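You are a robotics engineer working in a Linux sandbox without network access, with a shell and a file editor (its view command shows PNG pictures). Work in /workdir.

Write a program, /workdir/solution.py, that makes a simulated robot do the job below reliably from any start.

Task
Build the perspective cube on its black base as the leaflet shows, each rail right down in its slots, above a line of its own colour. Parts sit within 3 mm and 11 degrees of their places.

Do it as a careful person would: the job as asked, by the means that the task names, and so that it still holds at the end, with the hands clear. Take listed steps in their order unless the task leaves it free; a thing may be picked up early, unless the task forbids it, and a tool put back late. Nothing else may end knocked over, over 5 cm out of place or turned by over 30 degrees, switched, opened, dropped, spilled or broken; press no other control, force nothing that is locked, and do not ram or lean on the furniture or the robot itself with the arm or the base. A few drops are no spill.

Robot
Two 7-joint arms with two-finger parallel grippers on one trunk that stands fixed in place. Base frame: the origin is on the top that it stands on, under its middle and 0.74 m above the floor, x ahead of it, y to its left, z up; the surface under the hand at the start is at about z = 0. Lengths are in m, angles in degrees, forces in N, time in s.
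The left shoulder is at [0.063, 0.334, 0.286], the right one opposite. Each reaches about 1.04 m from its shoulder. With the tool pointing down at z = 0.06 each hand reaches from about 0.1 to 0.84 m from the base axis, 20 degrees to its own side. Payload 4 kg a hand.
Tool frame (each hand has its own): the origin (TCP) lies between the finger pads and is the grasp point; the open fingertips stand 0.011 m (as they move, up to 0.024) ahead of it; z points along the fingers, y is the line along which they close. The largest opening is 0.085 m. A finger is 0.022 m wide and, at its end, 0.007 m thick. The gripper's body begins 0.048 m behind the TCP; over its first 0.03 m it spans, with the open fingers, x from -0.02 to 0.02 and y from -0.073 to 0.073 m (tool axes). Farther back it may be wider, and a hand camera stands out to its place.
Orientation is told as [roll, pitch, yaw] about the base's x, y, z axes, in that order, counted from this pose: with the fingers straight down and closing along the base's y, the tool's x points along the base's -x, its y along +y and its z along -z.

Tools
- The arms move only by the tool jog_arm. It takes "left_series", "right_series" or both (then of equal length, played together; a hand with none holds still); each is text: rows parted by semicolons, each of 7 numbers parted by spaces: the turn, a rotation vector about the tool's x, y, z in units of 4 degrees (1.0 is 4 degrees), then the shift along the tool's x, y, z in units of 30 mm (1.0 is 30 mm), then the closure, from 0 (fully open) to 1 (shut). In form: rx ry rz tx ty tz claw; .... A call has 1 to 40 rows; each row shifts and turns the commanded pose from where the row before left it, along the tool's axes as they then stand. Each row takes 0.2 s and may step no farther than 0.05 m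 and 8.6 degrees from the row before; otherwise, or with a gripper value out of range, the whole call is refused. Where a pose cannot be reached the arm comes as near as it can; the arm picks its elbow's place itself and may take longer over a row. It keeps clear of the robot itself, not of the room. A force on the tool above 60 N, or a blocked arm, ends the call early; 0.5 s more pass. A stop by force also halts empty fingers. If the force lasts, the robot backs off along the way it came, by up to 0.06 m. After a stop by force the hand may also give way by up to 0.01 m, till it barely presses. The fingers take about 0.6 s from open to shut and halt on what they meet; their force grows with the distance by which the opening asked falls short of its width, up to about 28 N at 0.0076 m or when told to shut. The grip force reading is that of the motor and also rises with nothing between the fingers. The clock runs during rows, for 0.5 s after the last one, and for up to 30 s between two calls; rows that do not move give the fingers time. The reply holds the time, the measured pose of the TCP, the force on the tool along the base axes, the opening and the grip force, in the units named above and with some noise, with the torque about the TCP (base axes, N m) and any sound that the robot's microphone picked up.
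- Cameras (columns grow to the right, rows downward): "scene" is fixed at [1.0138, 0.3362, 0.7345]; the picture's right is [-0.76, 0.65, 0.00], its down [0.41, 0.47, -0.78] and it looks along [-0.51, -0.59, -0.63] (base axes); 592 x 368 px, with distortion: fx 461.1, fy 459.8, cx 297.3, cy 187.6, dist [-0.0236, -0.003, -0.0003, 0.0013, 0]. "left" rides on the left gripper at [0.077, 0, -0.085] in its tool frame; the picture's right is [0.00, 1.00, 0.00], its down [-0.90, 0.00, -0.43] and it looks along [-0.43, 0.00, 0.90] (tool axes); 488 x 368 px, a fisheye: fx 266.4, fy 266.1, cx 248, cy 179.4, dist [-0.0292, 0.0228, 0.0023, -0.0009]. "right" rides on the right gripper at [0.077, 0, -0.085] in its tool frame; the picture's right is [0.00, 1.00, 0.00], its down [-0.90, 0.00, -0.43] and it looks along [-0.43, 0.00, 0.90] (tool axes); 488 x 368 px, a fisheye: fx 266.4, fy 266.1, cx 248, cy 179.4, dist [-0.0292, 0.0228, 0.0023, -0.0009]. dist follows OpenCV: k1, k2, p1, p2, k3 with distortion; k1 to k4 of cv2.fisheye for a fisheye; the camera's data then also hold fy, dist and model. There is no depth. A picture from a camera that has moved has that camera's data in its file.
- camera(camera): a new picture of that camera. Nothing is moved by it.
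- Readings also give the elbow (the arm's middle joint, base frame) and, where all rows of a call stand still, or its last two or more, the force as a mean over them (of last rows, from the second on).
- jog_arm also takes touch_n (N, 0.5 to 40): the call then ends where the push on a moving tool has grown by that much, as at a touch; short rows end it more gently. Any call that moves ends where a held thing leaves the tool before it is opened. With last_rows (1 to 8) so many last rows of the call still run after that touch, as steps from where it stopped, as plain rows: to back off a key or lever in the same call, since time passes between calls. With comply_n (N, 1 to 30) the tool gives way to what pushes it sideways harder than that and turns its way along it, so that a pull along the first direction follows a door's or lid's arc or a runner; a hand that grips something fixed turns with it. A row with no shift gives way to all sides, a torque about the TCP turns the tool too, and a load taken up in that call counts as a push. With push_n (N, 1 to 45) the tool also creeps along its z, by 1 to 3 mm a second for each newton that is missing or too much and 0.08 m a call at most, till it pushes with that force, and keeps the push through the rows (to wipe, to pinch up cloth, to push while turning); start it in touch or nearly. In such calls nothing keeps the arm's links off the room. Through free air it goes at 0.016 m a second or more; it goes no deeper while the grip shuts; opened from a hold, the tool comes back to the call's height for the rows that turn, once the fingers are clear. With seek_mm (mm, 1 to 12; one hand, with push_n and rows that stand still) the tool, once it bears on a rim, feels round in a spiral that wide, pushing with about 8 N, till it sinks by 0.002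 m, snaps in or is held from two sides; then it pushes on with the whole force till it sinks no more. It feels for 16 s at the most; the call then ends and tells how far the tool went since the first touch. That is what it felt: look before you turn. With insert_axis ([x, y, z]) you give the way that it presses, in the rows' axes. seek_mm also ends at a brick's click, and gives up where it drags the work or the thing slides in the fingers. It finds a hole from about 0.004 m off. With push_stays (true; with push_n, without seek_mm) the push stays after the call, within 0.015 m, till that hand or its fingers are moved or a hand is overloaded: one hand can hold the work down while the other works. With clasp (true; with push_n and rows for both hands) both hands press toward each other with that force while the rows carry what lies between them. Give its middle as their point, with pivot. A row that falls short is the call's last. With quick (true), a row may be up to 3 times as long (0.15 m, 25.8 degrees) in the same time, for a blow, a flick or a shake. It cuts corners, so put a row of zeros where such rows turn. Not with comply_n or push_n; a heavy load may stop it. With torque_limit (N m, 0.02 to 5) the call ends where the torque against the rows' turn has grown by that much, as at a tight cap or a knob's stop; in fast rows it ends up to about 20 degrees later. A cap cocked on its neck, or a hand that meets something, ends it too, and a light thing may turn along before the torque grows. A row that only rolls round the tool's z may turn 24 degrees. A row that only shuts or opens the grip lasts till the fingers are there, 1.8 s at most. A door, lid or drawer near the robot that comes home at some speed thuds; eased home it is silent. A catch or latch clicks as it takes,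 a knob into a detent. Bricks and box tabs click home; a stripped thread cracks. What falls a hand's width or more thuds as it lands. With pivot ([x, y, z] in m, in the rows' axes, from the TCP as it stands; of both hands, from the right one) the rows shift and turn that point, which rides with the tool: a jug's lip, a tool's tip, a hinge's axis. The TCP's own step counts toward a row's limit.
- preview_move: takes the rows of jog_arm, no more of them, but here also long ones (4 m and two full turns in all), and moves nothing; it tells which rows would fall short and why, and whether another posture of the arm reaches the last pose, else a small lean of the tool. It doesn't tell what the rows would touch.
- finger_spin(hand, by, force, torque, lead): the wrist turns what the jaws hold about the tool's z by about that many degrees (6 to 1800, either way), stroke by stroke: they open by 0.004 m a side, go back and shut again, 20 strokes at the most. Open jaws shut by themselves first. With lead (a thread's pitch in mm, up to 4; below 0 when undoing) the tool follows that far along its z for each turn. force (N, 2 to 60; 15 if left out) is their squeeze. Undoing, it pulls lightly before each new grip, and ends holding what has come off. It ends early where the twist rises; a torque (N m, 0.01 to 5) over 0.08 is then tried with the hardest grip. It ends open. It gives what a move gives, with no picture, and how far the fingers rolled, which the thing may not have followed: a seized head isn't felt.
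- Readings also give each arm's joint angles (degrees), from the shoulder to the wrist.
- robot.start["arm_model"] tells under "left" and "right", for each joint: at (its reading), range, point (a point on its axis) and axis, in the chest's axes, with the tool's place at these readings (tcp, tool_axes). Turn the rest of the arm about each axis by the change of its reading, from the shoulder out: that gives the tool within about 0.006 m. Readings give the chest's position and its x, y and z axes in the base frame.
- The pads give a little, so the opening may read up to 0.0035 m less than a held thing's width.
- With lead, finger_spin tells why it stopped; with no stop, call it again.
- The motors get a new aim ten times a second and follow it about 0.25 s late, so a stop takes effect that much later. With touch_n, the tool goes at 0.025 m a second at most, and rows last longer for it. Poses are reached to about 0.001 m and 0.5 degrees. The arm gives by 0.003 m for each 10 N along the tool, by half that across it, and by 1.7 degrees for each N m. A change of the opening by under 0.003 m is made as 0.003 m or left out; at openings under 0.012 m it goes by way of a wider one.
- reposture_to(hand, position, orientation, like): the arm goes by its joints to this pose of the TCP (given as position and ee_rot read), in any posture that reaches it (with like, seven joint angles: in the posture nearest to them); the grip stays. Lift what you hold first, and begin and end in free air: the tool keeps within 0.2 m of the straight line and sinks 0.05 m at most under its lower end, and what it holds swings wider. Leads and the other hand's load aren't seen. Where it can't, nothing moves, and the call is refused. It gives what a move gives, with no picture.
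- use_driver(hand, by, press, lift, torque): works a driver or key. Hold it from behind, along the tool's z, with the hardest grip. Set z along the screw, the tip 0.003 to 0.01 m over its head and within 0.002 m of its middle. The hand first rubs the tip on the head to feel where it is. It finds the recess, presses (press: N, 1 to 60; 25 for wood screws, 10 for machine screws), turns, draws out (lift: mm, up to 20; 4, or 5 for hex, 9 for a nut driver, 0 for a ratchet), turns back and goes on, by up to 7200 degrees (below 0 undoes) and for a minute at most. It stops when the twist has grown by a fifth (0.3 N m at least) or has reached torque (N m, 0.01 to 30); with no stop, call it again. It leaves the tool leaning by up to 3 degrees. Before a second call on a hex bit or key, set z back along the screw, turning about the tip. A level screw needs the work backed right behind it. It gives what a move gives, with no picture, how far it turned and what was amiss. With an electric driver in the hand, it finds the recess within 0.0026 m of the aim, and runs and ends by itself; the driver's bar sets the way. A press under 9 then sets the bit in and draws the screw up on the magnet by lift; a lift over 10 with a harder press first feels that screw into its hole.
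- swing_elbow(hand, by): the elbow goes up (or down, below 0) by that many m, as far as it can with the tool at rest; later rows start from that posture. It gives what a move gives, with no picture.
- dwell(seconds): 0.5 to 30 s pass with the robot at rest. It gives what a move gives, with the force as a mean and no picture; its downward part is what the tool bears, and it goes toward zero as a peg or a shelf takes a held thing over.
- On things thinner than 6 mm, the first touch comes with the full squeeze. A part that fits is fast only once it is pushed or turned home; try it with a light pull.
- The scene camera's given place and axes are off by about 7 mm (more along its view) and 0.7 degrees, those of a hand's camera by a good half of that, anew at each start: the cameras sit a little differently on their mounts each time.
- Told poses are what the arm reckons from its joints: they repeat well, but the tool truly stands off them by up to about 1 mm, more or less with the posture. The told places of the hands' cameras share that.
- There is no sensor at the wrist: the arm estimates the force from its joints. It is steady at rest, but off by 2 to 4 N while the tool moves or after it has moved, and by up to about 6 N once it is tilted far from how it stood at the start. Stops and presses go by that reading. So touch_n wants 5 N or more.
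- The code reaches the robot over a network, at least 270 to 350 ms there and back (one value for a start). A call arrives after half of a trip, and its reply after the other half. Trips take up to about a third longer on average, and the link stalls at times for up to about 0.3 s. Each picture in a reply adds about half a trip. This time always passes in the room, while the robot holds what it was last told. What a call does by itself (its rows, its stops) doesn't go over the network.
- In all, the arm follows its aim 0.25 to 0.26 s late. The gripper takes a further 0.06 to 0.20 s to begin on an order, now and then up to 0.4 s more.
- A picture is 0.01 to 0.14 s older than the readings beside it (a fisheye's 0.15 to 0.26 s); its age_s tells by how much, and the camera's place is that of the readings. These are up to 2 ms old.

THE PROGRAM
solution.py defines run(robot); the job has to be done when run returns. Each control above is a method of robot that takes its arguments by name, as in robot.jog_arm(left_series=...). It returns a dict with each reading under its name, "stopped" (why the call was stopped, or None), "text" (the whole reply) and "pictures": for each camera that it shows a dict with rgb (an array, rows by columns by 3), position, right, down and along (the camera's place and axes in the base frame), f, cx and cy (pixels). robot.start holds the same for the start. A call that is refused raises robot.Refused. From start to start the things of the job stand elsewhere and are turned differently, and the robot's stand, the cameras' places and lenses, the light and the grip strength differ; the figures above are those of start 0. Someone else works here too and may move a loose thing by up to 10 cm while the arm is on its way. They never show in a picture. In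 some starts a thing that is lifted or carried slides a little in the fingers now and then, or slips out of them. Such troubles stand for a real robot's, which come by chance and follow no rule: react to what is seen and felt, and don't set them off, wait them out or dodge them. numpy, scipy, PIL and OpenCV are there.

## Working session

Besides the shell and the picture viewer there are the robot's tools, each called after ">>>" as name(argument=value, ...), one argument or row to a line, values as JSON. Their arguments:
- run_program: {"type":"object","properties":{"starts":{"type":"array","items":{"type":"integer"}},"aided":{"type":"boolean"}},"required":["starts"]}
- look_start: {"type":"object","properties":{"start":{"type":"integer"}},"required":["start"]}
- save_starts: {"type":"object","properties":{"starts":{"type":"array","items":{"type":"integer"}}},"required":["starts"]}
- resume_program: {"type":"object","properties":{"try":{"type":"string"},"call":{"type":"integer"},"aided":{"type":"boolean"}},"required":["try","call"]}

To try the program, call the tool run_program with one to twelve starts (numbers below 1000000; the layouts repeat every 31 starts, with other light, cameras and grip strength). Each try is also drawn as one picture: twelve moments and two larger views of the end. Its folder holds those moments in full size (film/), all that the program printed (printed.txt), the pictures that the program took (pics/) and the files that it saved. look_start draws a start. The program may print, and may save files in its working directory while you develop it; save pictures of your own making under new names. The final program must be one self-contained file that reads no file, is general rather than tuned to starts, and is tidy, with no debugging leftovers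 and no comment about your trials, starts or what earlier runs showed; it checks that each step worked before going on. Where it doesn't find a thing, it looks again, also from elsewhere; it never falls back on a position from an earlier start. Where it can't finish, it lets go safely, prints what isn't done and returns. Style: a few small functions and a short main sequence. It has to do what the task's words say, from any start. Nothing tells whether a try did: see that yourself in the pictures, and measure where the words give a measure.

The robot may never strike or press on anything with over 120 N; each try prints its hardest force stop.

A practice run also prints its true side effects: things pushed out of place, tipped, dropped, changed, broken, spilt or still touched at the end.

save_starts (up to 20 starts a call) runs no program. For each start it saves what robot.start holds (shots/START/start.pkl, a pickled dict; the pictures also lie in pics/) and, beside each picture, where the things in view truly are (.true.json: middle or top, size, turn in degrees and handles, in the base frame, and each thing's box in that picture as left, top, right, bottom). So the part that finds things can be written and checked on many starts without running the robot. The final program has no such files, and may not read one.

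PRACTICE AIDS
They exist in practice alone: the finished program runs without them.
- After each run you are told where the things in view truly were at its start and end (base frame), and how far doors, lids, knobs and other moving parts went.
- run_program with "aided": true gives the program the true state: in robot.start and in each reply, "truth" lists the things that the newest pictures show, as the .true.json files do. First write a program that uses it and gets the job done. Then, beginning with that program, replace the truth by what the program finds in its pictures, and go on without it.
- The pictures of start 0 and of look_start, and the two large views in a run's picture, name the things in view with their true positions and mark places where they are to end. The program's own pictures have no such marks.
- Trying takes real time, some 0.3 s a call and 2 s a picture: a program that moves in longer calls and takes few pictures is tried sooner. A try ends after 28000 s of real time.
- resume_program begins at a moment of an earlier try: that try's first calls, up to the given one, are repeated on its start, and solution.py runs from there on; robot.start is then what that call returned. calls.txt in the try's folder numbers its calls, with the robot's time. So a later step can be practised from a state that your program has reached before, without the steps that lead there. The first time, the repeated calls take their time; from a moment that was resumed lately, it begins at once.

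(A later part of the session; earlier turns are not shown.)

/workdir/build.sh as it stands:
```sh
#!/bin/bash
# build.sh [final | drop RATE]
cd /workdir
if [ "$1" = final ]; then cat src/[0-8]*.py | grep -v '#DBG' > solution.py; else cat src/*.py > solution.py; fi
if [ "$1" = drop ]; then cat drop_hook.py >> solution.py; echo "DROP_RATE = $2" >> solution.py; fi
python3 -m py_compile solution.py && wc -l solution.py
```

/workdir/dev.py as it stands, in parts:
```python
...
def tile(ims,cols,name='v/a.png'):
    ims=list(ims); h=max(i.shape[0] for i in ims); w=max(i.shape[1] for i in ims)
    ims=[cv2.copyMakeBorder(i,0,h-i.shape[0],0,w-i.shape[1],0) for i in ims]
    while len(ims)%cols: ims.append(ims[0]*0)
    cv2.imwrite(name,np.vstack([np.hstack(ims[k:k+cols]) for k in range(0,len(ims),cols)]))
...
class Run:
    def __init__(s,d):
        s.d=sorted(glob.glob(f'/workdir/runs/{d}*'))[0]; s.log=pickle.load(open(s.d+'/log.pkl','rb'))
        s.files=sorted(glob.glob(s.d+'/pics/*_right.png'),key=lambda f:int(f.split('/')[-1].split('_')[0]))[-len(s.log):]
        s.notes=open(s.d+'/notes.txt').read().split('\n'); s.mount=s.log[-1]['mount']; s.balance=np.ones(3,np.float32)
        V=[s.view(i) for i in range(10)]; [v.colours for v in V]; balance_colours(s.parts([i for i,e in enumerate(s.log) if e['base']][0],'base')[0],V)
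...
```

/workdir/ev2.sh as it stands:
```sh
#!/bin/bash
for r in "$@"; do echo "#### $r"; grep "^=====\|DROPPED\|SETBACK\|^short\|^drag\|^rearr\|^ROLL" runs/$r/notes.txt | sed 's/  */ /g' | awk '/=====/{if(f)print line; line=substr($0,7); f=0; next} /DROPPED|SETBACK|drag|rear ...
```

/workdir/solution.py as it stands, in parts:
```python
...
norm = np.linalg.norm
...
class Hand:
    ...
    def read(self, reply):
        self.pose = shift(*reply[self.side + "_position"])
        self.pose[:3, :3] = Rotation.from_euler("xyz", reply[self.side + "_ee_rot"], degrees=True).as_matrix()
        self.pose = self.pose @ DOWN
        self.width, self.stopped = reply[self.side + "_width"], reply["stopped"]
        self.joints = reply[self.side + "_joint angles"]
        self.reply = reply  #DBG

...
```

View /workdir/runs/034_start175/film.png

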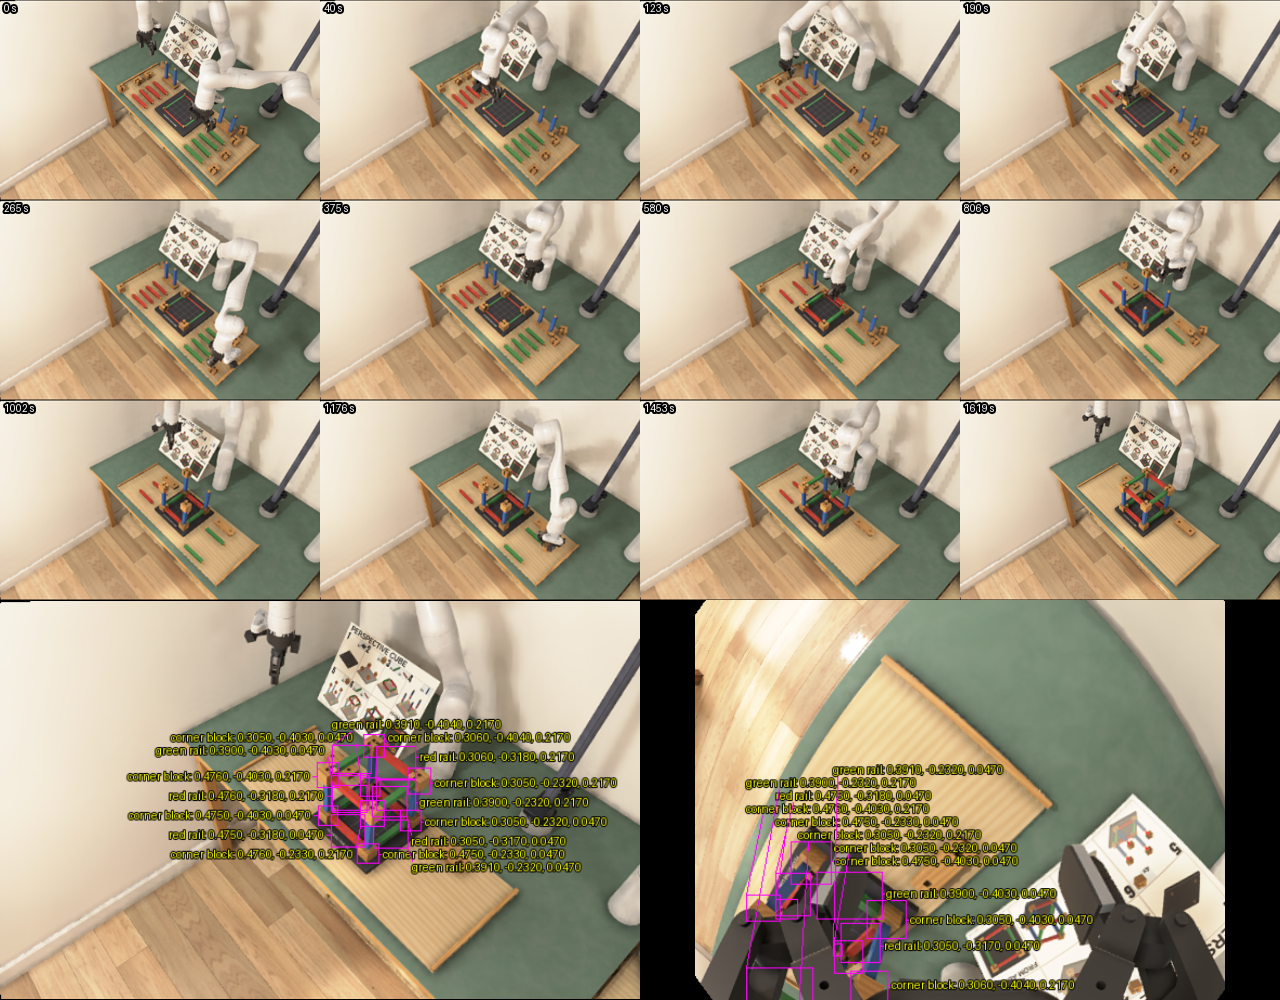

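```bash
cd /workdir && ./ev2.sh 034_start175 034_start176 034_start165; grep -n "lies otherwise" -B8 runs/034_start175/notes.txt | grep -v jog | cut -c1-220; grep -n "did not get hold" -B9 runs/034_start176/notes.txt runs/034_start165/notes.txt -h | cut -c1-220
```

```text
#### 034_start175
1 bottom block 4 | SETBACK the block part has slipped out of the fingers
1 top block 4 | SETBACK the arm did not get there (stopped in row 22 (right hand):
1 top block 4 | rearrange block [ 384. -305. 47.6] yaw 107.1 tilt 90.0 q0.59 to bl | SETBACK the block part lies otherwise than it seemed
1 top block 4 | rearrange block [ 383.8 -305.2 46.9] yaw 178.7 tilt 90.0 q0.65 to  | SETBACK the block part lies otherwise than it seemed
1 top block 4 | rearrange block [ 384. -305. 46.9] yaw -73.8 tilt 90.0 q0.62 to bl | short -0.7
1 top green rail 1 | SETBACK the arm did not get there (stopped in row 6 (right hand): 
#### 034_start176
1 bottom block 4 | SETBACK the fingers did not get hold of the block part
#### 034_start165
1 top block 2 | SETBACK the fingers did not get hold of the block part
580-===== top block 4
581-chose block [ 384.  -305.    47.6] yaw 107.1 tilt 90.0 q0.59 cost 6.8 pitch 10 yaw 150 tips [-0.98  0.17 -0.  ]
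582-rearrange block [ 384.  -305.    47.6] yaw 107.1 tilt 90.0 q0.59 to block [ 574.1 -702.5   29. ] yaw -30.0 tilt 90.0 q0.00
586-look 82
587-pick block [ 384.5 -304.6   48.3] yaw 107.2 tilt 89.9 q0.65 was block [ 384.  -305.    47.6] yaw 107.1 tilt 90.0 q0.59 TRUTH err [0.5 0.4 1.3] yaw -179.8 tilt 90
588:SETBACK the block part lies otherwise than it seemed
--
640-===== top block 4
641-chose block [ 383.8 -305.2   46.9] yaw 178.7 tilt 90.0 q0.65 cost 9.4 pitch -0 yaw 30 tips [-1.  0. -0.]
642-rearrange block [ 383.8 -305.2   46.9] yaw 178.7 tilt 90.0 q0.65 to block [ 454.7 -682.4   29. ] yaw 93.4 tilt 90.0 q0.00
646-look 93
647-pick block [ 384.5 -305.1   47.8] yaw 16.0 tilt 89.8 q0.67 was block [ 383.8 -305.2   46.9] yaw 178.7 tilt 90.0 q0.65 TRUTH err [ 0.5 -0.1  0.8] yaw 89.0 tilt 90
648:SETBACK the block part lies otherwise than it seemed
133-jog swing J [ 50   2 -15  94   1  83 120] off 0.5 None
134-jog 18 {} off [-0.43  0.47 -0.15] [0.12 0.1  0.32] w 49.9 F [-0.5, 0.7, 0.6] J [69 41 -9 93 36 46 84] None
135-look 24
136-pick block [324.  163.7  19.9] yaw 96.0 tilt 0.1 q0.80 was block [323.9 163.4  19.4] yaw 95.4 tilt 0.0 q0.76 TRUTH err [ 0.  -0.3 -0.1] yaw 0.0 tilt 0
137-jog 3 {} off [-0.46 -0.12  0.06] [-0.1   0.14 -0.18] w 49.9 F [-1.0, 0.9, -0.4] J [68 41 -9 94 37 44 85] None
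138-jog 18 {'touch_n': 8} off [-0.37 -0.1  -0.67] [-0.1   0.14 -0.18] w 49.9 F [-2.0, 1.0, 0.1] J [68 47 -7 94 40 38 82] None
139-jog 3 {} off [ 0.09  0.01 -0.03] [ 0. -0.  0.] w 0.0 F [-1.9, 1.0, 0.1] J [68 47 -7 94 40 38 82] None
140-jog 3 {} off [0.03 0.   0.09] [ 0. -0.  0.] w 50.3 F [-1.9, 0.9, 0.1] J [68 47 -7 94 40 38 82] None
141-jog 5 {} off [ 0.32  0.36 -0.01] [ 0.01 -0.36  0.11] w 50.3 F [-0.8, -0.6, -1.7] J [69 41 -9 94 38 44 83] None
142:SETBACK the fingers did not get hold of the block part
--
396-jog swing J [-56   2   4  94   0  83  61] off 0.5 None
397-jog 14 {} off [ 0.61 -0.53  0.21] [-0.1  -0.1   0.07] w 50.1 F [0.7, 0.2, -1.6] J [-58  31   2 104  -1  45  62] None
398-look 54
399-pick block [ 280.8 -709.4   28.6] yaw 91.0 tilt 0.2 q0.79 was block [ 280.9 -709.1   29.3] yaw 91.1 tilt 0.0 q0.73 TRUTH err [-0.2 -0.4 -0.4] yaw -0.0 tilt 0
400-jog 4 {} off [-0.33 -0.22  0.5 ] [ 0.28  0.07 -0.55] w 50.1 F [0.5, -0.1, -1.4] J [-59  32   2 104  -2  44  63] None
401-jog 18 {'touch_n': 8} off [-0.35 -0.4   0.2 ] [-0.12  0.07  0.05] w 50.1 F [-1.1, 0.0, -2.7] J [-59  38   2 108  -2  34  63] None
402-jog 3 {} off [ 0.1  0.1 -0.2] [-0.  0.  0.] w 0.0 F [-1.4, 0.2, -3.0] J [-59  38   2 108  -2  34  63] None
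403-jog 3 {} off [0. 0. 0.] [-0.  0.  0.] w 49.6 F [-1.3, 0.1, -2.7] J [-59  38   2 108  -2  34  63] None
404-jog 5 {} off [ 0.16  0.38 -0.2 ] [-0.12  0.07  0.05] w 49.6 F [-2.3, 0.4, -3.3] J [-59  32   2 105  -2  44  62] None
405:SETBACK the fingers did not get hold of the block part
```

```bash
cd /workdir && ./build.sh final && cp solution.py final_v4.py && grep -n -i "note(\|DBG\|truth\|open(\|pickle\|keep(\|trial\|start [0-9]" solution.py; python3 -m pyflakes solution.py 2>&1 | head; awk 'length>125' solution.py | wc -l; python3 - <<'EOF'
import ast,re
s=open('/workdir/solution.py').read(); t=ast.parse(s)
fs=[n for n in ast.walk(t) if isinstance(n,ast.FunctionDef)]
print(len(fs),'functions; longest',sorted(((n.end_lineno-n.lineno+1,n.name) for n in fs))[-6:])
print('unused',[n.name for n in fs if len(re.findall(r'\b%s\b'%n.name,s))<2])
print([l.strip() for l in s.split('\n') if '#' in l and '-----' not in l])
EOF
```

```text
1355 solution.py
python3.13: No module named pyflakes
0
138 functions; longest [(19, 'find_parts'), (19, 'stray_lines'), (20, 'align'), (21, 'roll_over'), (24, 'take_stock'), (30, 'pick')]
unused []
['if seen.get(seat.part) and len(seat.anchors) == 1:  # what it stands on must be there too', 'sought, spread = (0, 0.4) if part.kind == "blue" else (16, 2)  # a post\'s outline tells little of its distance']
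```

>>> run_program(
  starts=[178,179,180,181,182,183,184,185,186,187,188,189],
)

```text
start 178: the program ran to its end; ended at 1103 s after 438 calls; force stops 0; side effects: none; picture: runs/035_start178/film.png
truly, at the start (base frame, m): corner block middle [0.535, -0.682, 0.029], turned -90.0 degrees; corner block middle [0.479, -0.714, 0.029], turned 87.0 degrees; corner block middle [0.325, -0.703, 0.029], turned 158.0 degrees; corner block middle [0.225, -0.693, 0.025], turned -179.0 degrees; corner block middle [0.578, 0.035, 0.029], turned -135.0 degrees; corner block middle [0.455, 0.048, 0.029], turned -86.0 degrees; corner block middle [0.34, 0.052, 0.029], turned -136.0 degrees; corner block middle [0.244, 0.024, 0.029], turned 134.0 degrees; red rail middle [0.545, -0.552, 0.018], turned -89.0 degrees; red rail middle [0.49, -0.552, 0.018], turned -92.0 degrees; red rail middle [0.435, -0.552, 0.018], turned -88.0 degrees; red rail middle [0.38, -0.552, 0.018], turned -91.0 degrees; green rail middle [0.545, -0.082, 0.018], turned -89.0 degrees; green rail middle [0.49, -0.082, 0.018], turned -92.0 degrees; green rail middle [0.435, -0.082, 0.018], turned -88.0 degrees; green rail middle [0.38, -0.082, 0.018], turned -91.0 degrees
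truly, at the end (base frame, m): corner block middle [0.307, -0.402, 0.217], turned 0.0 degrees; corner block middle [0.477, -0.402, 0.047], turned 90.0 degrees; corner block middle [0.307, -0.402, 0.047], turned 0.0 degrees; corner block middle [0.307, -0.231, 0.217], turned -90.0 degrees; corner block middle [0.477, -0.401, 0.217], turned 90.0 degrees; corner block middle [0.477, -0.232, 0.047], turned 180.0 degrees; corner block middle [0.307, -0.232, 0.047], turned -90.0 degrees; corner block middle [0.477, -0.232, 0.217], turned -180.0 degrees; red rail middle [0.307, -0.317, 0.047], turned -90.0 degrees; red rail middle [0.477, -0.317, 0.047], turned 90.0 degrees; red rail middle [0.478, -0.317, 0.217], turned -90.0 degrees; red rail middle [0.307, -0.317, 0.217], turned 90.0 degrees; green rail middle [0.392, -0.402, 0.047], turned 180.0 degrees; green rail middle [0.393, -0.231, 0.217], turned 180.0 degrees; green rail middle [0.392, -0.231, 0.047], turned 180.0 degrees; green rail middle [0.392, -0.401, 0.217], turned 0.0 degrees
Not done: nothing

start 179: the program ran to its end; ended at 1215 s after 478 calls; force stops 0; side effects: none; picture: runs/035_start179/film.png
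truly, at the start (base frame, m): corner block middle [0.468, -0.686, 0.029], turned 50.0 degrees; corner block middle [0.355, -0.682, 0.029], turned 5.0 degrees; corner block middle [0.287, -0.664, 0.029], turned 3.0 degrees; corner block middle [0.195, -0.682, 0.029], turned 174.0 degrees; corner block middle [0.444, 0.073, 0.029], turned -88.0 degrees; corner block middle [0.376, 0.038, 0.029], turned 137.0 degrees; corner block middle [0.307, 0.039, 0.029], turned 37.0 degrees; corner block middle [0.213, 0.16, 0.02], turned 91.0 degrees; red rail middle [0.445, -0.552, 0.018], turned -89.0 degrees; red rail middle [0.39, -0.552, 0.018], turned -92.0 degrees; red rail middle [0.335, -0.552, 0.018], turned -88.0 degrees; red rail middle [0.28, -0.552, 0.018], turned -91.0 degrees; green rail middle [0.445, -0.082, 0.018], turned -89.0 degrees; green rail middle [0.39, -0.082, 0.018], turned -92.0 degrees; green rail middle [0.335, -0.082, 0.018], turned -88.0 degrees; green rail middle [0.28, -0.082, 0.018], turned -91.0 degrees
truly, at the end (base frame, m): corner block middle [0.205, -0.402, 0.047], turned 0.0 degrees; corner block middle [0.376, -0.401, 0.217], turned 90.0 degrees; corner block middle [0.376, -0.402, 0.047], turned 90.0 degrees; corner block middle [0.204, -0.402, 0.217], turned 0.0 degrees; corner block middle [0.375, -0.231, 0.047], turned -180.0 degrees; corner block middle [0.375, -0.231, 0.217], turned -180.0 degrees; corner block middle [0.205, -0.231, 0.217], turned -90.0 degrees; corner block middle [0.205, -0.232, 0.047], turned -90.0 degrees; red rail middle [0.376, -0.316, 0.047], turned -90.0 degrees; red rail middle [0.376, -0.316, 0.217], turned -90.0 degrees; red rail middle [0.205, -0.316, 0.047], turned 90.0 degrees; red rail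 middle [0.205, -0.317, 0.217], turned 90.0 degrees; green rail middle [0.29, -0.402, 0.047], turned 0.0 degrees; green rail middle [0.29, -0.231, 0.047], turned 0.0 degrees; green rail middle [0.291, -0.402, 0.217], turned 0.0 degrees; green rail middle [0.291, -0.231, 0.217], turned 0.0 degrees
Setback: the fingers did not get hold of the block part
Not done: nothing

start 180: the program ran to its end; ended at 1106 s after 439 calls; force stops 0; side effects: none; picture: runs/035_start180/film.png
truly, at the start (base frame, m): corner block middle [0.435, -0.682, 0.029], turned -90.0 degrees; corner block middle [0.347, -0.707, 0.029], turned 53.0 degrees; corner block middle [0.275, -0.682, 0.029], turned 93.0 degrees; corner block middle [0.195, -0.682, 0.029], turned 174.0 degrees; corner block middle [0.468, 0.036, 0.029], turned -2.0 degrees; corner block middle [0.406, 0.076, 0.029], turned 177.0 degrees; corner block middle [0.233, 0.021, 0.029], turned 101.0 degrees; corner block middle [0.274, 0.164, 0.02], turned -64.0 degrees; red rail middle [0.445, -0.552, 0.018], turned -89.0 degrees; red rail middle [0.39, -0.552, 0.018], turned -92.0 degrees; red rail middle [0.335, -0.552, 0.018], turned -88.0 degrees; red rail middle [0.28, -0.552, 0.018], turned -91.0 degrees; green rail middle [0.445, -0.082, 0.018], turned -89.0 degrees; green rail middle [0.39, -0.082, 0.018], turned -92.0 degrees; green rail middle [0.335, -0.082, 0.018], turned -88.0 degrees; green rail middle [0.28, -0.082, 0.018], turned -91.0 degrees
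truly, at the end (base frame, m): corner block middle [0.376, -0.402, 0.047], turned 90.0 degrees; corner block middle [0.377, -0.402, 0.217], turned 90.0 degrees; corner block middle [0.206, -0.401, 0.217], turned 0.0 degrees; corner block middle [0.207, -0.231, 0.217], turned -90.0 degrees; corner block middle [0.206, -0.232, 0.047], turned -90.0 degrees; corner block middle [0.376, -0.232, 0.047], turned -180.0 degrees; corner block middle [0.206, -0.402, 0.047], turned 0.0 degrees; corner block middle [0.376, -0.232, 0.217], turned -180.0 degrees; red rail middle [0.377, -0.317, 0.047], turned -90.0 degrees; red rail middle [0.206, -0.317, 0.047], turned 90.0 degrees; red rail middle [0.377, -0.317, 0.217], turned 90.0 degrees; red rail middle [0.207, -0.317, 0.217], turned -90.0 degrees; green rail middle [0.291, -0.232, 0.047], turned 0.0 degrees; green rail middle [0.291, -0.402, 0.047], turned 0.0 degrees; green rail middle [0.292, -0.402, 0.217], turned 0.0 degrees; green rail middle [0.292, -0.232, 0.217], turned 0.0 degrees
Not done: nothing

start 181: the program ran to its end; ended at 1105 s after 438 calls; force stops 0; side effects: none; picture: runs/035_start181/film.png
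truly, at the start (base frame, m): corner block middle [0.591, -0.701, 0.027], turned 125.0 degrees; corner block middle [0.455, -0.682, 0.029], turned 5.0 degrees; corner block middle [0.358, -0.704, 0.029], turned 135.0 degrees; corner block middle [0.225, -0.689, 0.025], turned 87.0 degrees; corner block middle [0.58, 0.045, 0.029], turned 6.0 degrees; corner block middle [0.455, 0.048, 0.029], turned -86.0 degrees; corner block middle [0.375, 0.048, 0.029], turned -175.0 degrees; corner block middle [0.215, 0.008, 0.025], turned 158.0 degrees; red rail middle [0.545, -0.552, 0.018], turned -89.0 degrees; red rail middle [0.49, -0.552, 0.018], turned -92.0 degrees; red rail middle [0.435, -0.552, 0.018], turned -88.0 degrees; red rail middle [0.38, -0.552, 0.018], turned -91.0 degrees; green rail middle [0.545, -0.082, 0.018], turned -89.0 degrees; green rail middle [0.49, -0.082, 0.018], turned -92.0 degrees; green rail middle [0.435, -0.082, 0.018], turned -88.0 degrees; green rail middle [0.38, -0.082, 0.018], turned -91.0 degrees
truly, at the end (base frame, m): corner block middle [0.304, -0.235, 0.217], turned -90.0 degrees; corner block middle [0.475, -0.404, 0.047], turned 90.0 degrees; corner block middle [0.305, -0.404, 0.047], turned 0.0 degrees; corner block middle [0.474, -0.234, 0.217], turned -180.0 degrees; corner block middle [0.304, -0.405, 0.217], turned 0.0 degrees; corner block middle [0.474, -0.234, 0.047], turned 180.0 degrees; corner block middle [0.304, -0.234, 0.047], turned -90.0 degrees; corner block middle [0.475, -0.404, 0.217], turned 90.0 degrees; red rail middle [0.304, -0.319, 0.047], turned -90.0 degrees; red rail middle [0.475, -0.319, 0.047], turned 90.0 degrees; red rail middle [0.474, -0.32, 0.217], turned 90.0 degrees; red rail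 middle [0.304, -0.321, 0.217], turned -90.0 degrees; green rail middle [0.389, -0.234, 0.217], turned -180.0 degrees; green rail middle [0.389, -0.234, 0.047], turned 0.0 degrees; green rail middle [0.389, -0.404, 0.047], turned 0.0 degrees; green rail middle [0.39, -0.404, 0.217], turned 0.0 degrees
Not done: nothing

start 182: the program ran to its end; ended at 1227 s after 494 calls; force stops 0; side effects: none; picture: runs/035_start182/film.png
truly, at the start (base frame, m): corner block middle [0.467, -0.677, 0.029], turned 7.0 degrees; corner block middle [0.34, -0.666, 0.029], turned 82.0 degrees; corner block middle [0.275, -0.682, 0.029], turned 93.0 degrees; corner block middle [0.117, -0.69, 0.025], turned 44.0 degrees; corner block middle [0.409, 0.065, 0.029], turned -119.0 degrees; corner block middle [0.341, 0.052, 0.029], turned -174.0 degrees; corner block middle [0.264, 0.073, 0.029], turned -29.0 degrees; corner block middle [0.142, -0.058, 0.029], turned 163.0 degrees; red rail middle [0.445, -0.552, 0.018], turned -89.0 degrees; red rail middle [0.39, -0.552, 0.018], turned -92.0 degrees; red rail middle [0.335, -0.552, 0.018], turned -88.0 degrees; red rail middle [0.28, -0.552, 0.018], turned -91.0 degrees; green rail middle [0.445, -0.082, 0.018], turned -89.0 degrees; green rail middle [0.39, -0.082, 0.018], turned -92.0 degrees; green rail middle [0.335, -0.082, 0.018], turned -88.0 degrees; green rail middle [0.28, -0.082, 0.018], turned -91.0 degrees
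truly, at the end (base frame, m): corner block middle [0.206, -0.402, 0.047], turned 0.0 degrees; corner block middle [0.207, -0.403, 0.217], turned 0.0 degrees; corner block middle [0.375, -0.402, 0.047], turned 90.0 degrees; corner block middle [0.376, -0.232, 0.217], turned 180.0 degrees; corner block middle [0.376, -0.402, 0.217], turned 90.0 degrees; corner block middle [0.376, -0.232, 0.047], turned 180.0 degrees; corner block middle [0.206, -0.232, 0.047], turned -90.0 degrees; corner block middle [0.207, -0.231, 0.217], turned -90.0 degrees; red rail middle [0.375, -0.317, 0.047], turned -90.0 degrees; red rail middle [0.206, -0.318, 0.047], turned 90.0 degrees; red rail middle [0.376, -0.317, 0.217], turned -90.0 degrees; red rail middle [0.207, -0.318, 0.217], turned 90.0 degrees; green rail middle [0.291, -0.402, 0.047], turned 0.0 degrees; green rail middle [0.291, -0.232, 0.047], turned 0.0 degrees; green rail middle [0.291, -0.403, 0.217], turned 0.0 degrees; green rail middle [0.292, -0.231, 0.217], turned 0.0 degrees
Setback: the hand has no room as it holds the red part
Not done: nothing

start 183: the program ran to its end; ended at 1162 s after 470 calls; force stops 0; side effects: none; picture: runs/035_start183/film.png
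truly, at the start (base frame, m): corner block middle [0.543, -0.701, 0.029], turned 26.0 degrees; corner block middle [0.468, -0.67, 0.029], turned -169.0 degrees; corner block middle [0.375, -0.682, 0.029], turned 93.0 degrees; corner block middle [0.247, -0.694, 0.029], turned 37.0 degrees; corner block middle [0.572, 0.066, 0.029], turned 171.0 degrees; corner block middle [0.511, 0.033, 0.029], turned 103.0 degrees; corner block middle [0.375, 0.048, 0.029], turned -175.0 degrees; corner block middle [0.304, 0.071, 0.029], turned -27.0 degrees; red rail middle [0.545, -0.552, 0.018], turned -89.0 degrees; red rail middle [0.49, -0.552, 0.018], turned -92.0 degrees; red rail middle [0.435, -0.552, 0.018], turned -88.0 degrees; red rail middle [0.38, -0.552, 0.018], turned -91.0 degrees; green rail middle [0.545, -0.082, 0.018], turned -89.0 degrees; green rail middle [0.49, -0.082, 0.018], turned -92.0 degrees; green rail middle [0.435, -0.082, 0.018], turned -88.0 degrees; green rail middle [0.38, -0.082, 0.018], turned -91.0 degrees
truly, at the end (base frame, m): corner block middle [0.476, -0.401, 0.047], turned 90.0 degrees; corner block middle [0.476, -0.401, 0.217], turned 90.0 degrees; corner block middle [0.305, -0.401, 0.047], turned 0.0 degrees; corner block middle [0.305, -0.401, 0.217], turned 0.0 degrees; corner block middle [0.475, -0.231, 0.217], turned -180.0 degrees; corner block middle [0.306, -0.23, 0.217], turned -90.0 degrees; corner block middle [0.475, -0.231, 0.047], turned -180.0 degrees; corner block middle [0.305, -0.231, 0.047], turned -90.0 degrees; red rail middle [0.476, -0.315, 0.047], turned 90.0 degrees; red rail middle [0.476, -0.315, 0.217], turned 90.0 degrees; red rail middle [0.306, -0.315, 0.047], turned -90.0 degrees; red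 rail middle [0.305, -0.315, 0.217], turned 90.0 degrees; green rail middle [0.391, -0.23, 0.217], turned 180.0 degrees; green rail middle [0.39, -0.231, 0.047], turned -180.0 degrees; green rail middle [0.391, -0.401, 0.047], turned -180.0 degrees; green rail middle [0.392, -0.401, 0.217], turned -180.0 degrees
Setback: the block part is no longer there
Not done: nothing

start 184: the program ran to its end; ended at 1072 s after 432 calls; force stops 0; side effects: none; picture: runs/035_start184/film.png
truly, at the start (base frame, m): corner block middle [0.539, -0.703, 0.029], turned 51.0 degrees; corner block middle [0.453, -0.705, 0.029], turned 63.0 degrees; corner block middle [0.362, -0.671, 0.029], turned -162.0 degrees; corner block middle [0.222, -0.693, 0.025], turned -75.0 degrees; corner block middle [0.59, 0.07, 0.027], turned 157.0 degrees; corner block middle [0.312, 0.064, 0.029], turned 162.0 degrees; corner block middle [0.386, 0.066, 0.029], turned -114.0 degrees; corner block middle [0.218, -0.027, 0.024], turned -6.0 degrees; red rail middle [0.545, -0.552, 0.018], turned -89.0 degrees; red rail middle [0.49, -0.552, 0.018], turned -92.0 degrees; red rail middle [0.435, -0.552, 0.018], turned -88.0 degrees; red rail middle [0.38, -0.552, 0.018], turned -91.0 degrees; green rail middle [0.545, -0.082, 0.018], turned -89.0 degrees; green rail middle [0.49, -0.082, 0.018], turned -92.0 degrees; green rail middle [0.435, -0.082, 0.018], turned -88.0 degrees; green rail middle [0.38, -0.082, 0.018], turned -91.0 degrees
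truly, at the end (base frame, m): corner block middle [0.306, -0.403, 0.217], turned 0.0 degrees; corner block middle [0.476, -0.403, 0.047], turned 90.0 degrees; corner block middle [0.306, -0.403, 0.047], turned 0.0 degrees; corner block middle [0.476, -0.403, 0.217], turned 90.0 degrees; corner block middle [0.306, -0.232, 0.217], turned -90.0 degrees; corner block middle [0.305, -0.232, 0.047], turned -90.0 degrees; corner block middle [0.475, -0.232, 0.047], turned 180.0 degrees; corner block middle [0.475, -0.232, 0.217], turned -180.0 degrees; red rail middle [0.476, -0.317, 0.217], turned 90.0 degrees; red rail middle [0.305, -0.317, 0.047], turned 90.0 degrees; red rail middle [0.475, -0.317, 0.047], turned -90.0 degrees; red rail middle [0.306, -0.318, 0.217], turned 90.0 degrees; green rail middle [0.391, -0.232, 0.217], turned 180.0 degrees; green rail middle [0.39, -0.232, 0.047], turned 0.0 degrees; green rail middle [0.391, -0.403, 0.047], turned 0.0 degrees; green rail middle [0.391, -0.403, 0.217], turned 0.0 degrees
Not done: nothing

start 185: the program ran to its end; ended at 1107 s after 434 calls; force stops 0; side effects: none; picture: runs/035_start185/film.png
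truly, at the start (base frame, m): corner block middle [0.535, -0.682, 0.029], turned -90.0 degrees; corner block middle [0.435, -0.683, 0.029], turned -70.0 degrees; corner block middle [0.336, -0.706, 0.029], turned 64.0 degrees; corner block middle [0.213, -0.695, 0.024], turned -165.0 degrees; corner block middle [0.537, 0.067, 0.029], turned -123.0 degrees; corner block middle [0.455, 0.048, 0.029], turned -86.0 degrees; corner block middle [0.353, 0.08, 0.029], turned -92.0 degrees; corner block middle [0.23, -0.019, 0.027], turned -4.0 degrees; red rail middle [0.545, -0.552, 0.018], turned -89.0 degrees; red rail middle [0.49, -0.552, 0.018], turned -92.0 degrees; red rail middle [0.435, -0.552, 0.018], turned -88.0 degrees; red rail middle [0.38, -0.552, 0.018], turned -91.0 degrees; green rail middle [0.545, -0.082, 0.018], turned -89.0 degrees; green rail middle [0.49, -0.082, 0.018], turned -92.0 degrees; green rail middle [0.435, -0.082, 0.018], turned -88.0 degrees; green rail middle [0.38, -0.082, 0.018], turned -91.0 degrees
truly, at the end (base frame, m): corner block middle [0.307, -0.402, 0.217], turned 0.0 degrees; corner block middle [0.476, -0.403, 0.047], turned 90.0 degrees; corner block middle [0.306, -0.402, 0.047], turned 0.0 degrees; corner block middle [0.477, -0.232, 0.217], turned 180.0 degrees; corner block middle [0.476, -0.402, 0.217], turned 90.0 degrees; corner block middle [0.476, -0.233, 0.047], turned 180.0 degrees; corner block middle [0.306, -0.232, 0.047], turned -91.0 degrees; corner block middle [0.306, -0.232, 0.217], turned -90.0 degrees; red rail middle [0.476, -0.318, 0.047], turned 90.0 degrees; red rail middle [0.477, -0.317, 0.217], turned -90.0 degrees; red rail middle [0.306, -0.317, 0.047], turned 90.0 degrees; red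 rail middle [0.307, -0.317, 0.217], turned 90.0 degrees; green rail middle [0.391, -0.232, 0.217], turned 180.0 degrees; green rail middle [0.391, -0.233, 0.047], turned 180.0 degrees; green rail middle [0.391, -0.402, 0.047], turned 0.0 degrees; green rail middle [0.392, -0.402, 0.217], turned 0.0 degrees
Not done: nothing

start 186: the program ran to its end; ended at 1157 s after 468 calls; force stops 0; side effects: none; picture: runs/035_start186/film.png
truly, at the start (base frame, m): corner block middle [0.535, -0.632, 0.029], turned -90.0 degrees; corner block middle [0.461, -0.653, 0.029], turned 112.0 degrees; corner block middle [0.391, -0.653, 0.029], turned 42.0 degrees; corner block middle [0.295, -0.632, 0.029], turned 174.0 degrees; corner block middle [0.535, 0.098, 0.029], turned -2.0 degrees; corner block middle [0.438, 0.099, 0.029], turned 12.0 degrees; corner block middle [0.375, 0.098, 0.029], turned -175.0 degrees; corner block middle [0.253, 0.082, 0.029], turned -104.0 degrees; red rail middle [0.545, -0.502, 0.018], turned -89.0 degrees; red rail middle [0.49, -0.502, 0.018], turned -92.0 degrees; red rail middle [0.435, -0.502, 0.018], turned -88.0 degrees; red rail middle [0.38, -0.502, 0.018], turned -91.0 degrees; green rail middle [0.545, -0.032, 0.018], turned -89.0 degrees; green rail middle [0.49, -0.032, 0.018], turned -92.0 degrees; green rail middle [0.435, -0.032, 0.018], turned -88.0 degrees; green rail middle [0.38, -0.032, 0.018], turned -91.0 degrees
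truly, at the end (base frame, m): corner block middle [0.476, -0.35, 0.217], turned 90.0 degrees; corner block middle [0.476, -0.35, 0.047], turned 90.0 degrees; corner block middle [0.307, -0.35, 0.217], turned 0.0 degrees; corner block middle [0.306, -0.35, 0.047], turned 0.0 degrees; corner block middle [0.476, -0.18, 0.047], turned -180.0 degrees; corner block middle [0.476, -0.179, 0.217], turned -180.0 degrees; corner block middle [0.306, -0.18, 0.047], turned -90.0 degrees; corner block middle [0.307, -0.18, 0.217], turned -90.0 degrees; red rail middle [0.306, -0.265, 0.047], turned -90.0 degrees; red rail middle [0.476, -0.264, 0.047], turned -90.0 degrees; red rail middle [0.476, -0.264, 0.217], turned 90.0 degrees; red rail middle [0.307, -0.265, 0.217], turned 90.0 degrees; green rail middle [0.391, -0.179, 0.217], turned 0.0 degrees; green rail middle [0.391, -0.18, 0.047], turned -180.0 degrees; green rail middle [0.391, -0.35, 0.047], turned 0.0 degrees; green rail middle [0.392, -0.349, 0.217], turned -180.0 degrees
Setback: the arm did not get there (stopped in row 4 (right hand): the held thing left the tool; the commanded pose is now the measured one)
Not done: nothing

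start 187: the program ran to its end; ended at 1072 s after 432 calls; force stops 0; side effects: none; picture: runs/035_start187/film.png
truly, at the start (base frame, m): corner block middle [0.5, -0.623, 0.029], turned -43.0 degrees; corner block middle [0.405, -0.632, 0.029], turned 5.0 degrees; corner block middle [0.256, -0.653, 0.029], turned -176.0 degrees; corner block middle [0.161, -0.63, 0.02], turned -62.0 degrees; corner block middle [0.53, 0.122, 0.029], turned -109.0 degrees; corner block middle [0.387, 0.094, 0.029], turned 176.0 degrees; corner block middle [0.318, 0.094, 0.029], turned -118.0 degrees; corner block middle [0.181, 0.036, 0.027], turned 171.0 degrees; red rail middle [0.495, -0.502, 0.018], turned -89.0 degrees; red rail middle [0.44, -0.502, 0.018], turned -92.0 degrees; red rail middle [0.385, -0.502, 0.018], turned -88.0 degrees; red rail middle [0.33, -0.502, 0.018], turned -91.0 degrees; green rail middle [0.495, -0.032, 0.018], turned -89.0 degrees; green rail middle [0.44, -0.032, 0.018], turned -92.0 degrees; green rail middle [0.385, -0.032, 0.018], turned -88.0 degrees; green rail middle [0.33, -0.032, 0.018], turned -91.0 degrees
truly, at the end (base frame, m): corner block middle [0.425, -0.352, 0.047], turned 90.0 degrees; corner block middle [0.255, -0.353, 0.047], turned 0.0 degrees; corner block middle [0.255, -0.353, 0.217], turned 0.0 degrees; corner block middle [0.424, -0.181, 0.217], turned -180.0 degrees; corner block middle [0.426, -0.352, 0.217], turned 90.0 degrees; corner block middle [0.425, -0.182, 0.047], turned -180.0 degrees; corner block middle [0.255, -0.182, 0.047], turned -90.0 degrees; corner block middle [0.255, -0.182, 0.217], turned -90.0 degrees; red rail middle [0.425, -0.266, 0.217], turned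 -90.0 degrees; red rail middle [0.425, -0.267, 0.047], turned -90.0 degrees; red rail middle [0.255, -0.267, 0.047], turned 90.0 degrees; red rail middle [0.254, -0.266, 0.217], turned 90.0 degrees; green rail middle [0.34, -0.181, 0.217], turned 0.0 degrees; green rail middle [0.339, -0.182, 0.047], turned 180.0 degrees; green rail middle [0.34, -0.352, 0.047], turned -180.0 degrees; green rail middle [0.341, -0.352, 0.217], turned -180.0 degrees
Not done: nothing

start 188: the program ran to its end; ended at 1142 s after 469 calls; force stops 0; side effects: none; picture: runs/035_start188/film.png
truly, at the start (base frame, m): corner block middle [0.535, -0.682, 0.029], turned -90.0 degrees; corner block middle [0.455, -0.682, 0.029], turned 5.0 degrees; corner block middle [0.386, -0.689, 0.029], turned 108.0 degrees; corner block middle [0.295, -0.682, 0.029], turned 174.0 degrees; corner block middle [0.535, 0.048, 0.029], turned -2.0 degrees; corner block middle [0.455, 0.048, 0.029], turned -86.0 degrees; corner block middle [0.375, 0.048, 0.029], turned -175.0 degrees; corner block middle [0.261, 0.057, 0.029], turned 17.0 degrees; red rail middle [0.545, -0.552, 0.018], turned -89.0 degrees; red rail middle [0.49, -0.552, 0.018], turned -92.0 degrees; red rail middle [0.435, -0.552, 0.018], turned -88.0 degrees; red rail middle [0.38, -0.552, 0.018], turned -91.0 degrees; green rail middle [0.545, -0.082, 0.018], turned -89.0 degrees; green rail middle [0.49, -0.082, 0.018], turned -92.0 degrees; green rail middle [0.435, -0.082, 0.018], turned -88.0 degrees; green rail middle [0.38, -0.082, 0.018], turned -91.0 degrees
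truly, at the end (base frame, m): corner block middle [0.477, -0.402, 0.217], turned 90.0 degrees; corner block middle [0.476, -0.402, 0.047], turned 90.0 degrees; corner block middle [0.307, -0.402, 0.217], turned 0.0 degrees; corner block middle [0.306, -0.403, 0.047], turned 0.0 degrees; corner block middle [0.477, -0.232, 0.217], turned -180.0 degrees; corner block middle [0.476, -0.232, 0.047], turned -180.0 degrees; corner block middle [0.305, -0.232, 0.047], turned -90.0 degrees; corner block middle [0.306, -0.233, 0.217], turned -90.0 degrees; red rail middle [0.476, -0.318, 0.047], turned 90.0 degrees; red rail middle [0.477, -0.317, 0.217], turned 90.0 degrees; red rail middle [0.306, -0.318, 0.047], turned -90.0 degrees; red rail middle [0.306, -0.317, 0.217], turned 91.0 degrees; green rail middle [0.391, -0.233, 0.047], turned -180.0 degrees; green rail middle [0.391, -0.232, 0.217], turned -180.0 degrees; green rail middle [0.392, -0.403, 0.047], turned 0.0 degrees; green rail middle [0.392, -0.402, 0.217], turned -180.0 degrees
Setback: the green part is no longer there
Not done: nothing

start 189: the program ran to its end; ended at 1165 s after 461 calls; force stops 0; side effects: none; picture: runs/035_start189/film.png
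truly, at the start (base frame, m): corner block middle [0.556, -0.685, 0.029], turned -53.0 degrees; corner block middle [0.435, -0.691, 0.029], turned 176.0 degrees; corner block middle [0.356, -0.708, 0.029], turned -67.0 degrees; corner block middle [0.211, -0.69, 0.02], turned -47.0 degrees; corner block middle [0.592, 0.069, 0.026], turned -163.0 degrees; corner block middle [0.455, 0.048, 0.029], turned -86.0 degrees; corner block middle [0.519, 0.035, 0.029], turned 29.0 degrees; corner block middle [0.228, 0.029, 0.026], turned -102.0 degrees; red rail middle [0.545, -0.552, 0.018], turned -89.0 degrees; red rail middle [0.49, -0.552, 0.018], turned -92.0 degrees; red rail middle [0.435, -0.552, 0.018], turned -88.0 degrees; red rail middle [0.38, -0.552, 0.018], turned -91.0 degrees; green rail middle [0.545, -0.082, 0.018], turned -89.0 degrees; green rail middle [0.49, -0.082, 0.018], turned -92.0 degrees; green rail middle [0.435, -0.082, 0.018], turned -88.0 degrees; green rail middle [0.38, -0.082, 0.018], turned -91.0 degrees
truly, at the end (base frame, m): corner block middle [0.305, -0.403, 0.217], turned 0.0 degrees; corner block middle [0.476, -0.402, 0.047], turned 90.0 degrees; corner block middle [0.306, -0.403, 0.047], turned 0.0 degrees; corner block middle [0.307, -0.232, 0.217], turned -90.0 degrees; corner block middle [0.476, -0.232, 0.217], turned -180.0 degrees; corner block middle [0.476, -0.232, 0.047], turned -180.0 degrees; corner block middle [0.306, -0.232, 0.047], turned -90.0 degrees; corner block middle [0.476, -0.402, 0.217], turned 90.0 degrees; red rail middle [0.477, -0.317, 0.217], turned 90.0 degrees; red rail middle [0.476, -0.317, 0.047], turned 90.0 degrees; red rail middle [0.306, -0.317, 0.047], turned -90.0 degrees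; red rail middle [0.306, -0.318, 0.217], turned 90.0 degrees; green rail middle [0.391, -0.402, 0.047], turned -180.0 degrees; green rail middle [0.392, -0.231, 0.217], turned -180.0 degrees; green rail middle [0.39, -0.232, 0.047], turned 0.0 degrees; green rail middle [0.392, -0.403, 0.217], turned -180.0 degrees
Setback: the block part is no longer there
Not done: nothing
```

```bash
cd /workdir && ls runs/035_start182 runs/035_start182/film | head -40; cat > t63.py <<'EOF'
import numpy as np
# end positions as reported (mm): blocks; red; green
D={178:"307 -402 217,477 -402 47,307 -402 47,307 -231 217,477 -401 217,477 -232 47,307 -232 47,477 -232 217;307 -317 47,477 -317 47,478 -317 217,307 -317 217;392 -402 47,393 -231 217,392 -231 47,392 -401 217",
179:"205 -402 47,376 -401 217,376 -402 47,204 -402 217,375 -231 47,375 -231 217,205 -231 217,205 -232 47;376 -316 47,376 -316 217,205 -316 47,205 -317 217;290 -402 47,290 -231 47,291 -402 217,291 -231 217",
180:"376 -402 47,377 -402 217,206 -401 217,207 -231 217,206 -232 47,376 -232 47,206 -402 47,376 -232 217;377 -317 47,206 -317 47,377 -317 217,207 -317 217;291 -232 47,291 -402 47,292 -402 217,292 -232 217",
181:"304 -235 217,475 -404 47,305 -404 47,474 -234 217,304 -405 217,474 -234 47,304 -234 47,475 -404 217;304 -319 47,475 -319 47,474 -320 217,304 -321 217;389 -234 217,389 -234 47,389 -404 47,390 -404 217",
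182:"206 -402 47,207 -403 217,375 -402 47,376 -232 217,376 -402 217,376 -232 47,206 -232 47,207 -231 217;375 -317 47,206 -318 47,376 -317 217,207 -318 217;291 -402 47,291 -232 47,291 -403 217,292 -231 217",
183:"476 -401 47,476 -401 217,305 -401 47,305 -401 217,475 -231 217,306 -230 217,475 -231 47,305 -231 47;476 -315 47,476 -315 217,306 -315 47,305 -315 217;391 -230 217,390 -231 47,391 -401 47,392 -401 217",
184:"306 -403 217,476 -403 47,306 -403 47,476 -403 217,306 -232 217,305 -232 47,475 -232 47,475 -232 217;476 -317 217,305 -317 47,475 -317 47,306 -318 217;391 -232 217,390 -232 47,391 -403 47,391 -403 217",
185:"307 -402 217,476 -403 47,306 -402 47,477 -232 217,476 -402 217,476 -233 47,306 -232 47,306 -232 217;476 -318 47,477 -317 217,306 -317 47,307 -317 217;391 -232 217,391 -233 47,391 -402 47,392 -402 217",
186:"476 -350 217,476 -350 47,307 -350 217,306 -350 47,476 -180 47,476 -179 217,306 -180 47,307 -180 217;306 -265 47,476 -264 47,476 -264 217,307 -265 217;391 -179 217,391 -180 47,391 -350 47,392 -349 217",
187:"425 -352 47,255 -353 47,255 -353 217,424 -181 217,426 -352 217,425 -182 47,255 -182 47,255 -182 217;425 -266 217,425 -267 47,255 -267 47,254 -266 217;340 -181 217,339 -182 47,340 -352 47,341 -352 217",
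188:"477 -402 217,476 -402 47,307 -402 217,306 -403 47,477 -232 217,476 -232 47,305 -232 47,306 -233 217;476 -318 47,477 -317 217,306 -318 47,306 -317 217;391 -233 47,391 -232 217,392 -403 47,392 -402 217",
189:"305 -403 217,476 -402 47,306 -403 47,307 -232 217,476 -232 217,476 -232 47,306 -232 47,476 -402 217;477 -317 217,476 -317 47,306 -317 47,306 -318 217;391 -402 47,392 -231 217,390 -232 47,392 -403 217"}
S=[[(x,y,z) for x,y in xy for z in (47,217)] for xy in ([(85,85),(85,-85),(-85,85),(-85,-85)],[(85,0),(-85,0)],[(0,85),(0,-85)])]
for k,t in D.items():
    G=[np.array([p.split() for p in g.split(',')],float) for g in t.split(';')]
    c=G[0][G[0][:,2]<100].mean(0)*(1,1,0)
    print(k,'worst offset %.1f mm'%max(np.linalg.norm(g-c-s,axis=1).min() for g,ss in zip(G,S) for s in ss))
EOF
python3 t63.py; cmp solution.py final_v4.py && echo same; grep -h "" runs/035_start186/calls.txt | grep -n -i "left the" | cut -c1-200
```

```text
runs/035_start182:
calls.txt
film
film.png
pics
printed.txt
solution.py

runs/035_start182/film:
00_0s.png
01_41s.png
02_74s.png
03_144s.png
04_206s.png
05_292s.png
06_366s.png
07_522s.png
08_725s.png
09_958s.png
10_1066s.png
11_1227s.png
178 worst offset 1.4 mm
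179 worst offset 1.3 mm
180 worst offset 1.4 mm
181 worst offset 2.1 mm
182 worst offset 1.6 mm
183 worst offset 1.8 mm
184 worst offset 0.7 mm
185 worst offset 1.1 mm
186 worst offset 1.4 mm
187 worst offset 1.6 mm
188 worst offset 1.5 mm
189 worst offset 1.6 mm
same
```

View /workdir/runs/035_start182/film.png

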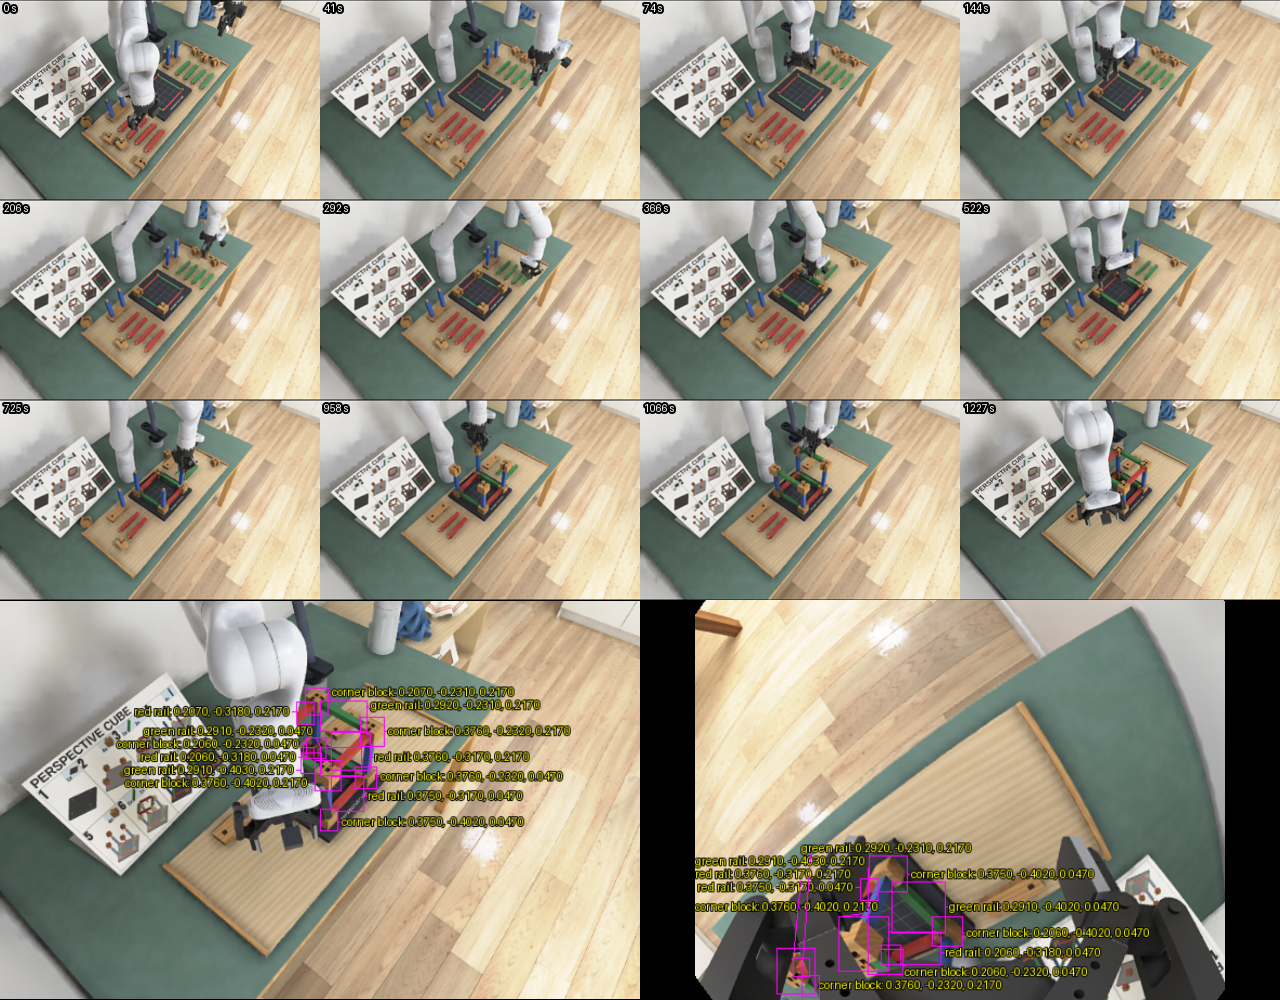

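```bash
cd /workdir && head -c 600 runs/035_start186/calls.txt; echo; ls runs/035_start186/pics | head -4; cat > t64.py <<'EOF'
exec(open('dev.py').read())
import re
def pics(r): return sorted(glob.glob(r+'/pics/*_right.png'),key=lambda f:int(f.split('/')[-1].split('_')[0]))
ims=[]
for r in sorted(glob.glob('runs/035_*')):
    im=cv2.imread(pics(r)[-8]); cv2.putText(im,r[-3:],(10,30),0,0.9,(0,255,255),2); ims.append(im)
tile(ims,4)
ims=[]
for r in ('runs/035_start182','runs/035_start186'):
    L=[l for l in open(r+'/calls.txt') if re.match(r'\s*\d',l)]; cams=[i for i,l in enumerate(L) if 'camera' in l]; P=pics(r)[-len(cams):]
    k=next(k for k in range(16,len(cams)-12) if cams[k+8]-cams[k]<22)
    print(r,k,len(cams))
    for j in range(k-4,k):
        im=cv2.imread(P[j]); cv2.putText(im,r[-3:]+' look %d'%j,(10,30),0,0.8,(0,255,255),2); ims.append(im)
tile(ims,4,'v/b.png')
EOF
python3 t64.py
```

```text
1 3.9 s jog_arm
2 6.7 s jog_arm
3 15.1 s reposture_to
4 17.5 s jog_arm
5 18.9 s jog_arm
6 19.2 s camera
7 21.8 s jog_arm
8 22.1 s camera
9 24.7 s jog_arm
10 25.0 s camera
11 27.6 s jog_arm
12 27.9 s camera
13 30.7 s jog_arm
14 31.0 s camera
15 33.6 s jog_arm
16 33.9 s camera
17 36.7 s jog_arm
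18 37.0 s camera
19 39.8 s jog_arm
20 40.1 s camera
21 42.9 s jog_arm
22 43.2 s camera
23 46.0 s jog_arm
24 46.3 s camera
25 53.8 s jog_arm
26 55.2 s jog_arm
27 55.5 s camera
28 59.1 s jog_arm
29 59.4 s camera
30 62.4 s jog_arm
31 62.7 s camera
32 65.7 s jog_arm
33 66.0 s camera
34 69.6 s jog_arm
35 69.9 
000_left.json
000_left.png
000_right.json
000_right.png
runs/035_start182 40 100
runs/035_start186 70 96
```

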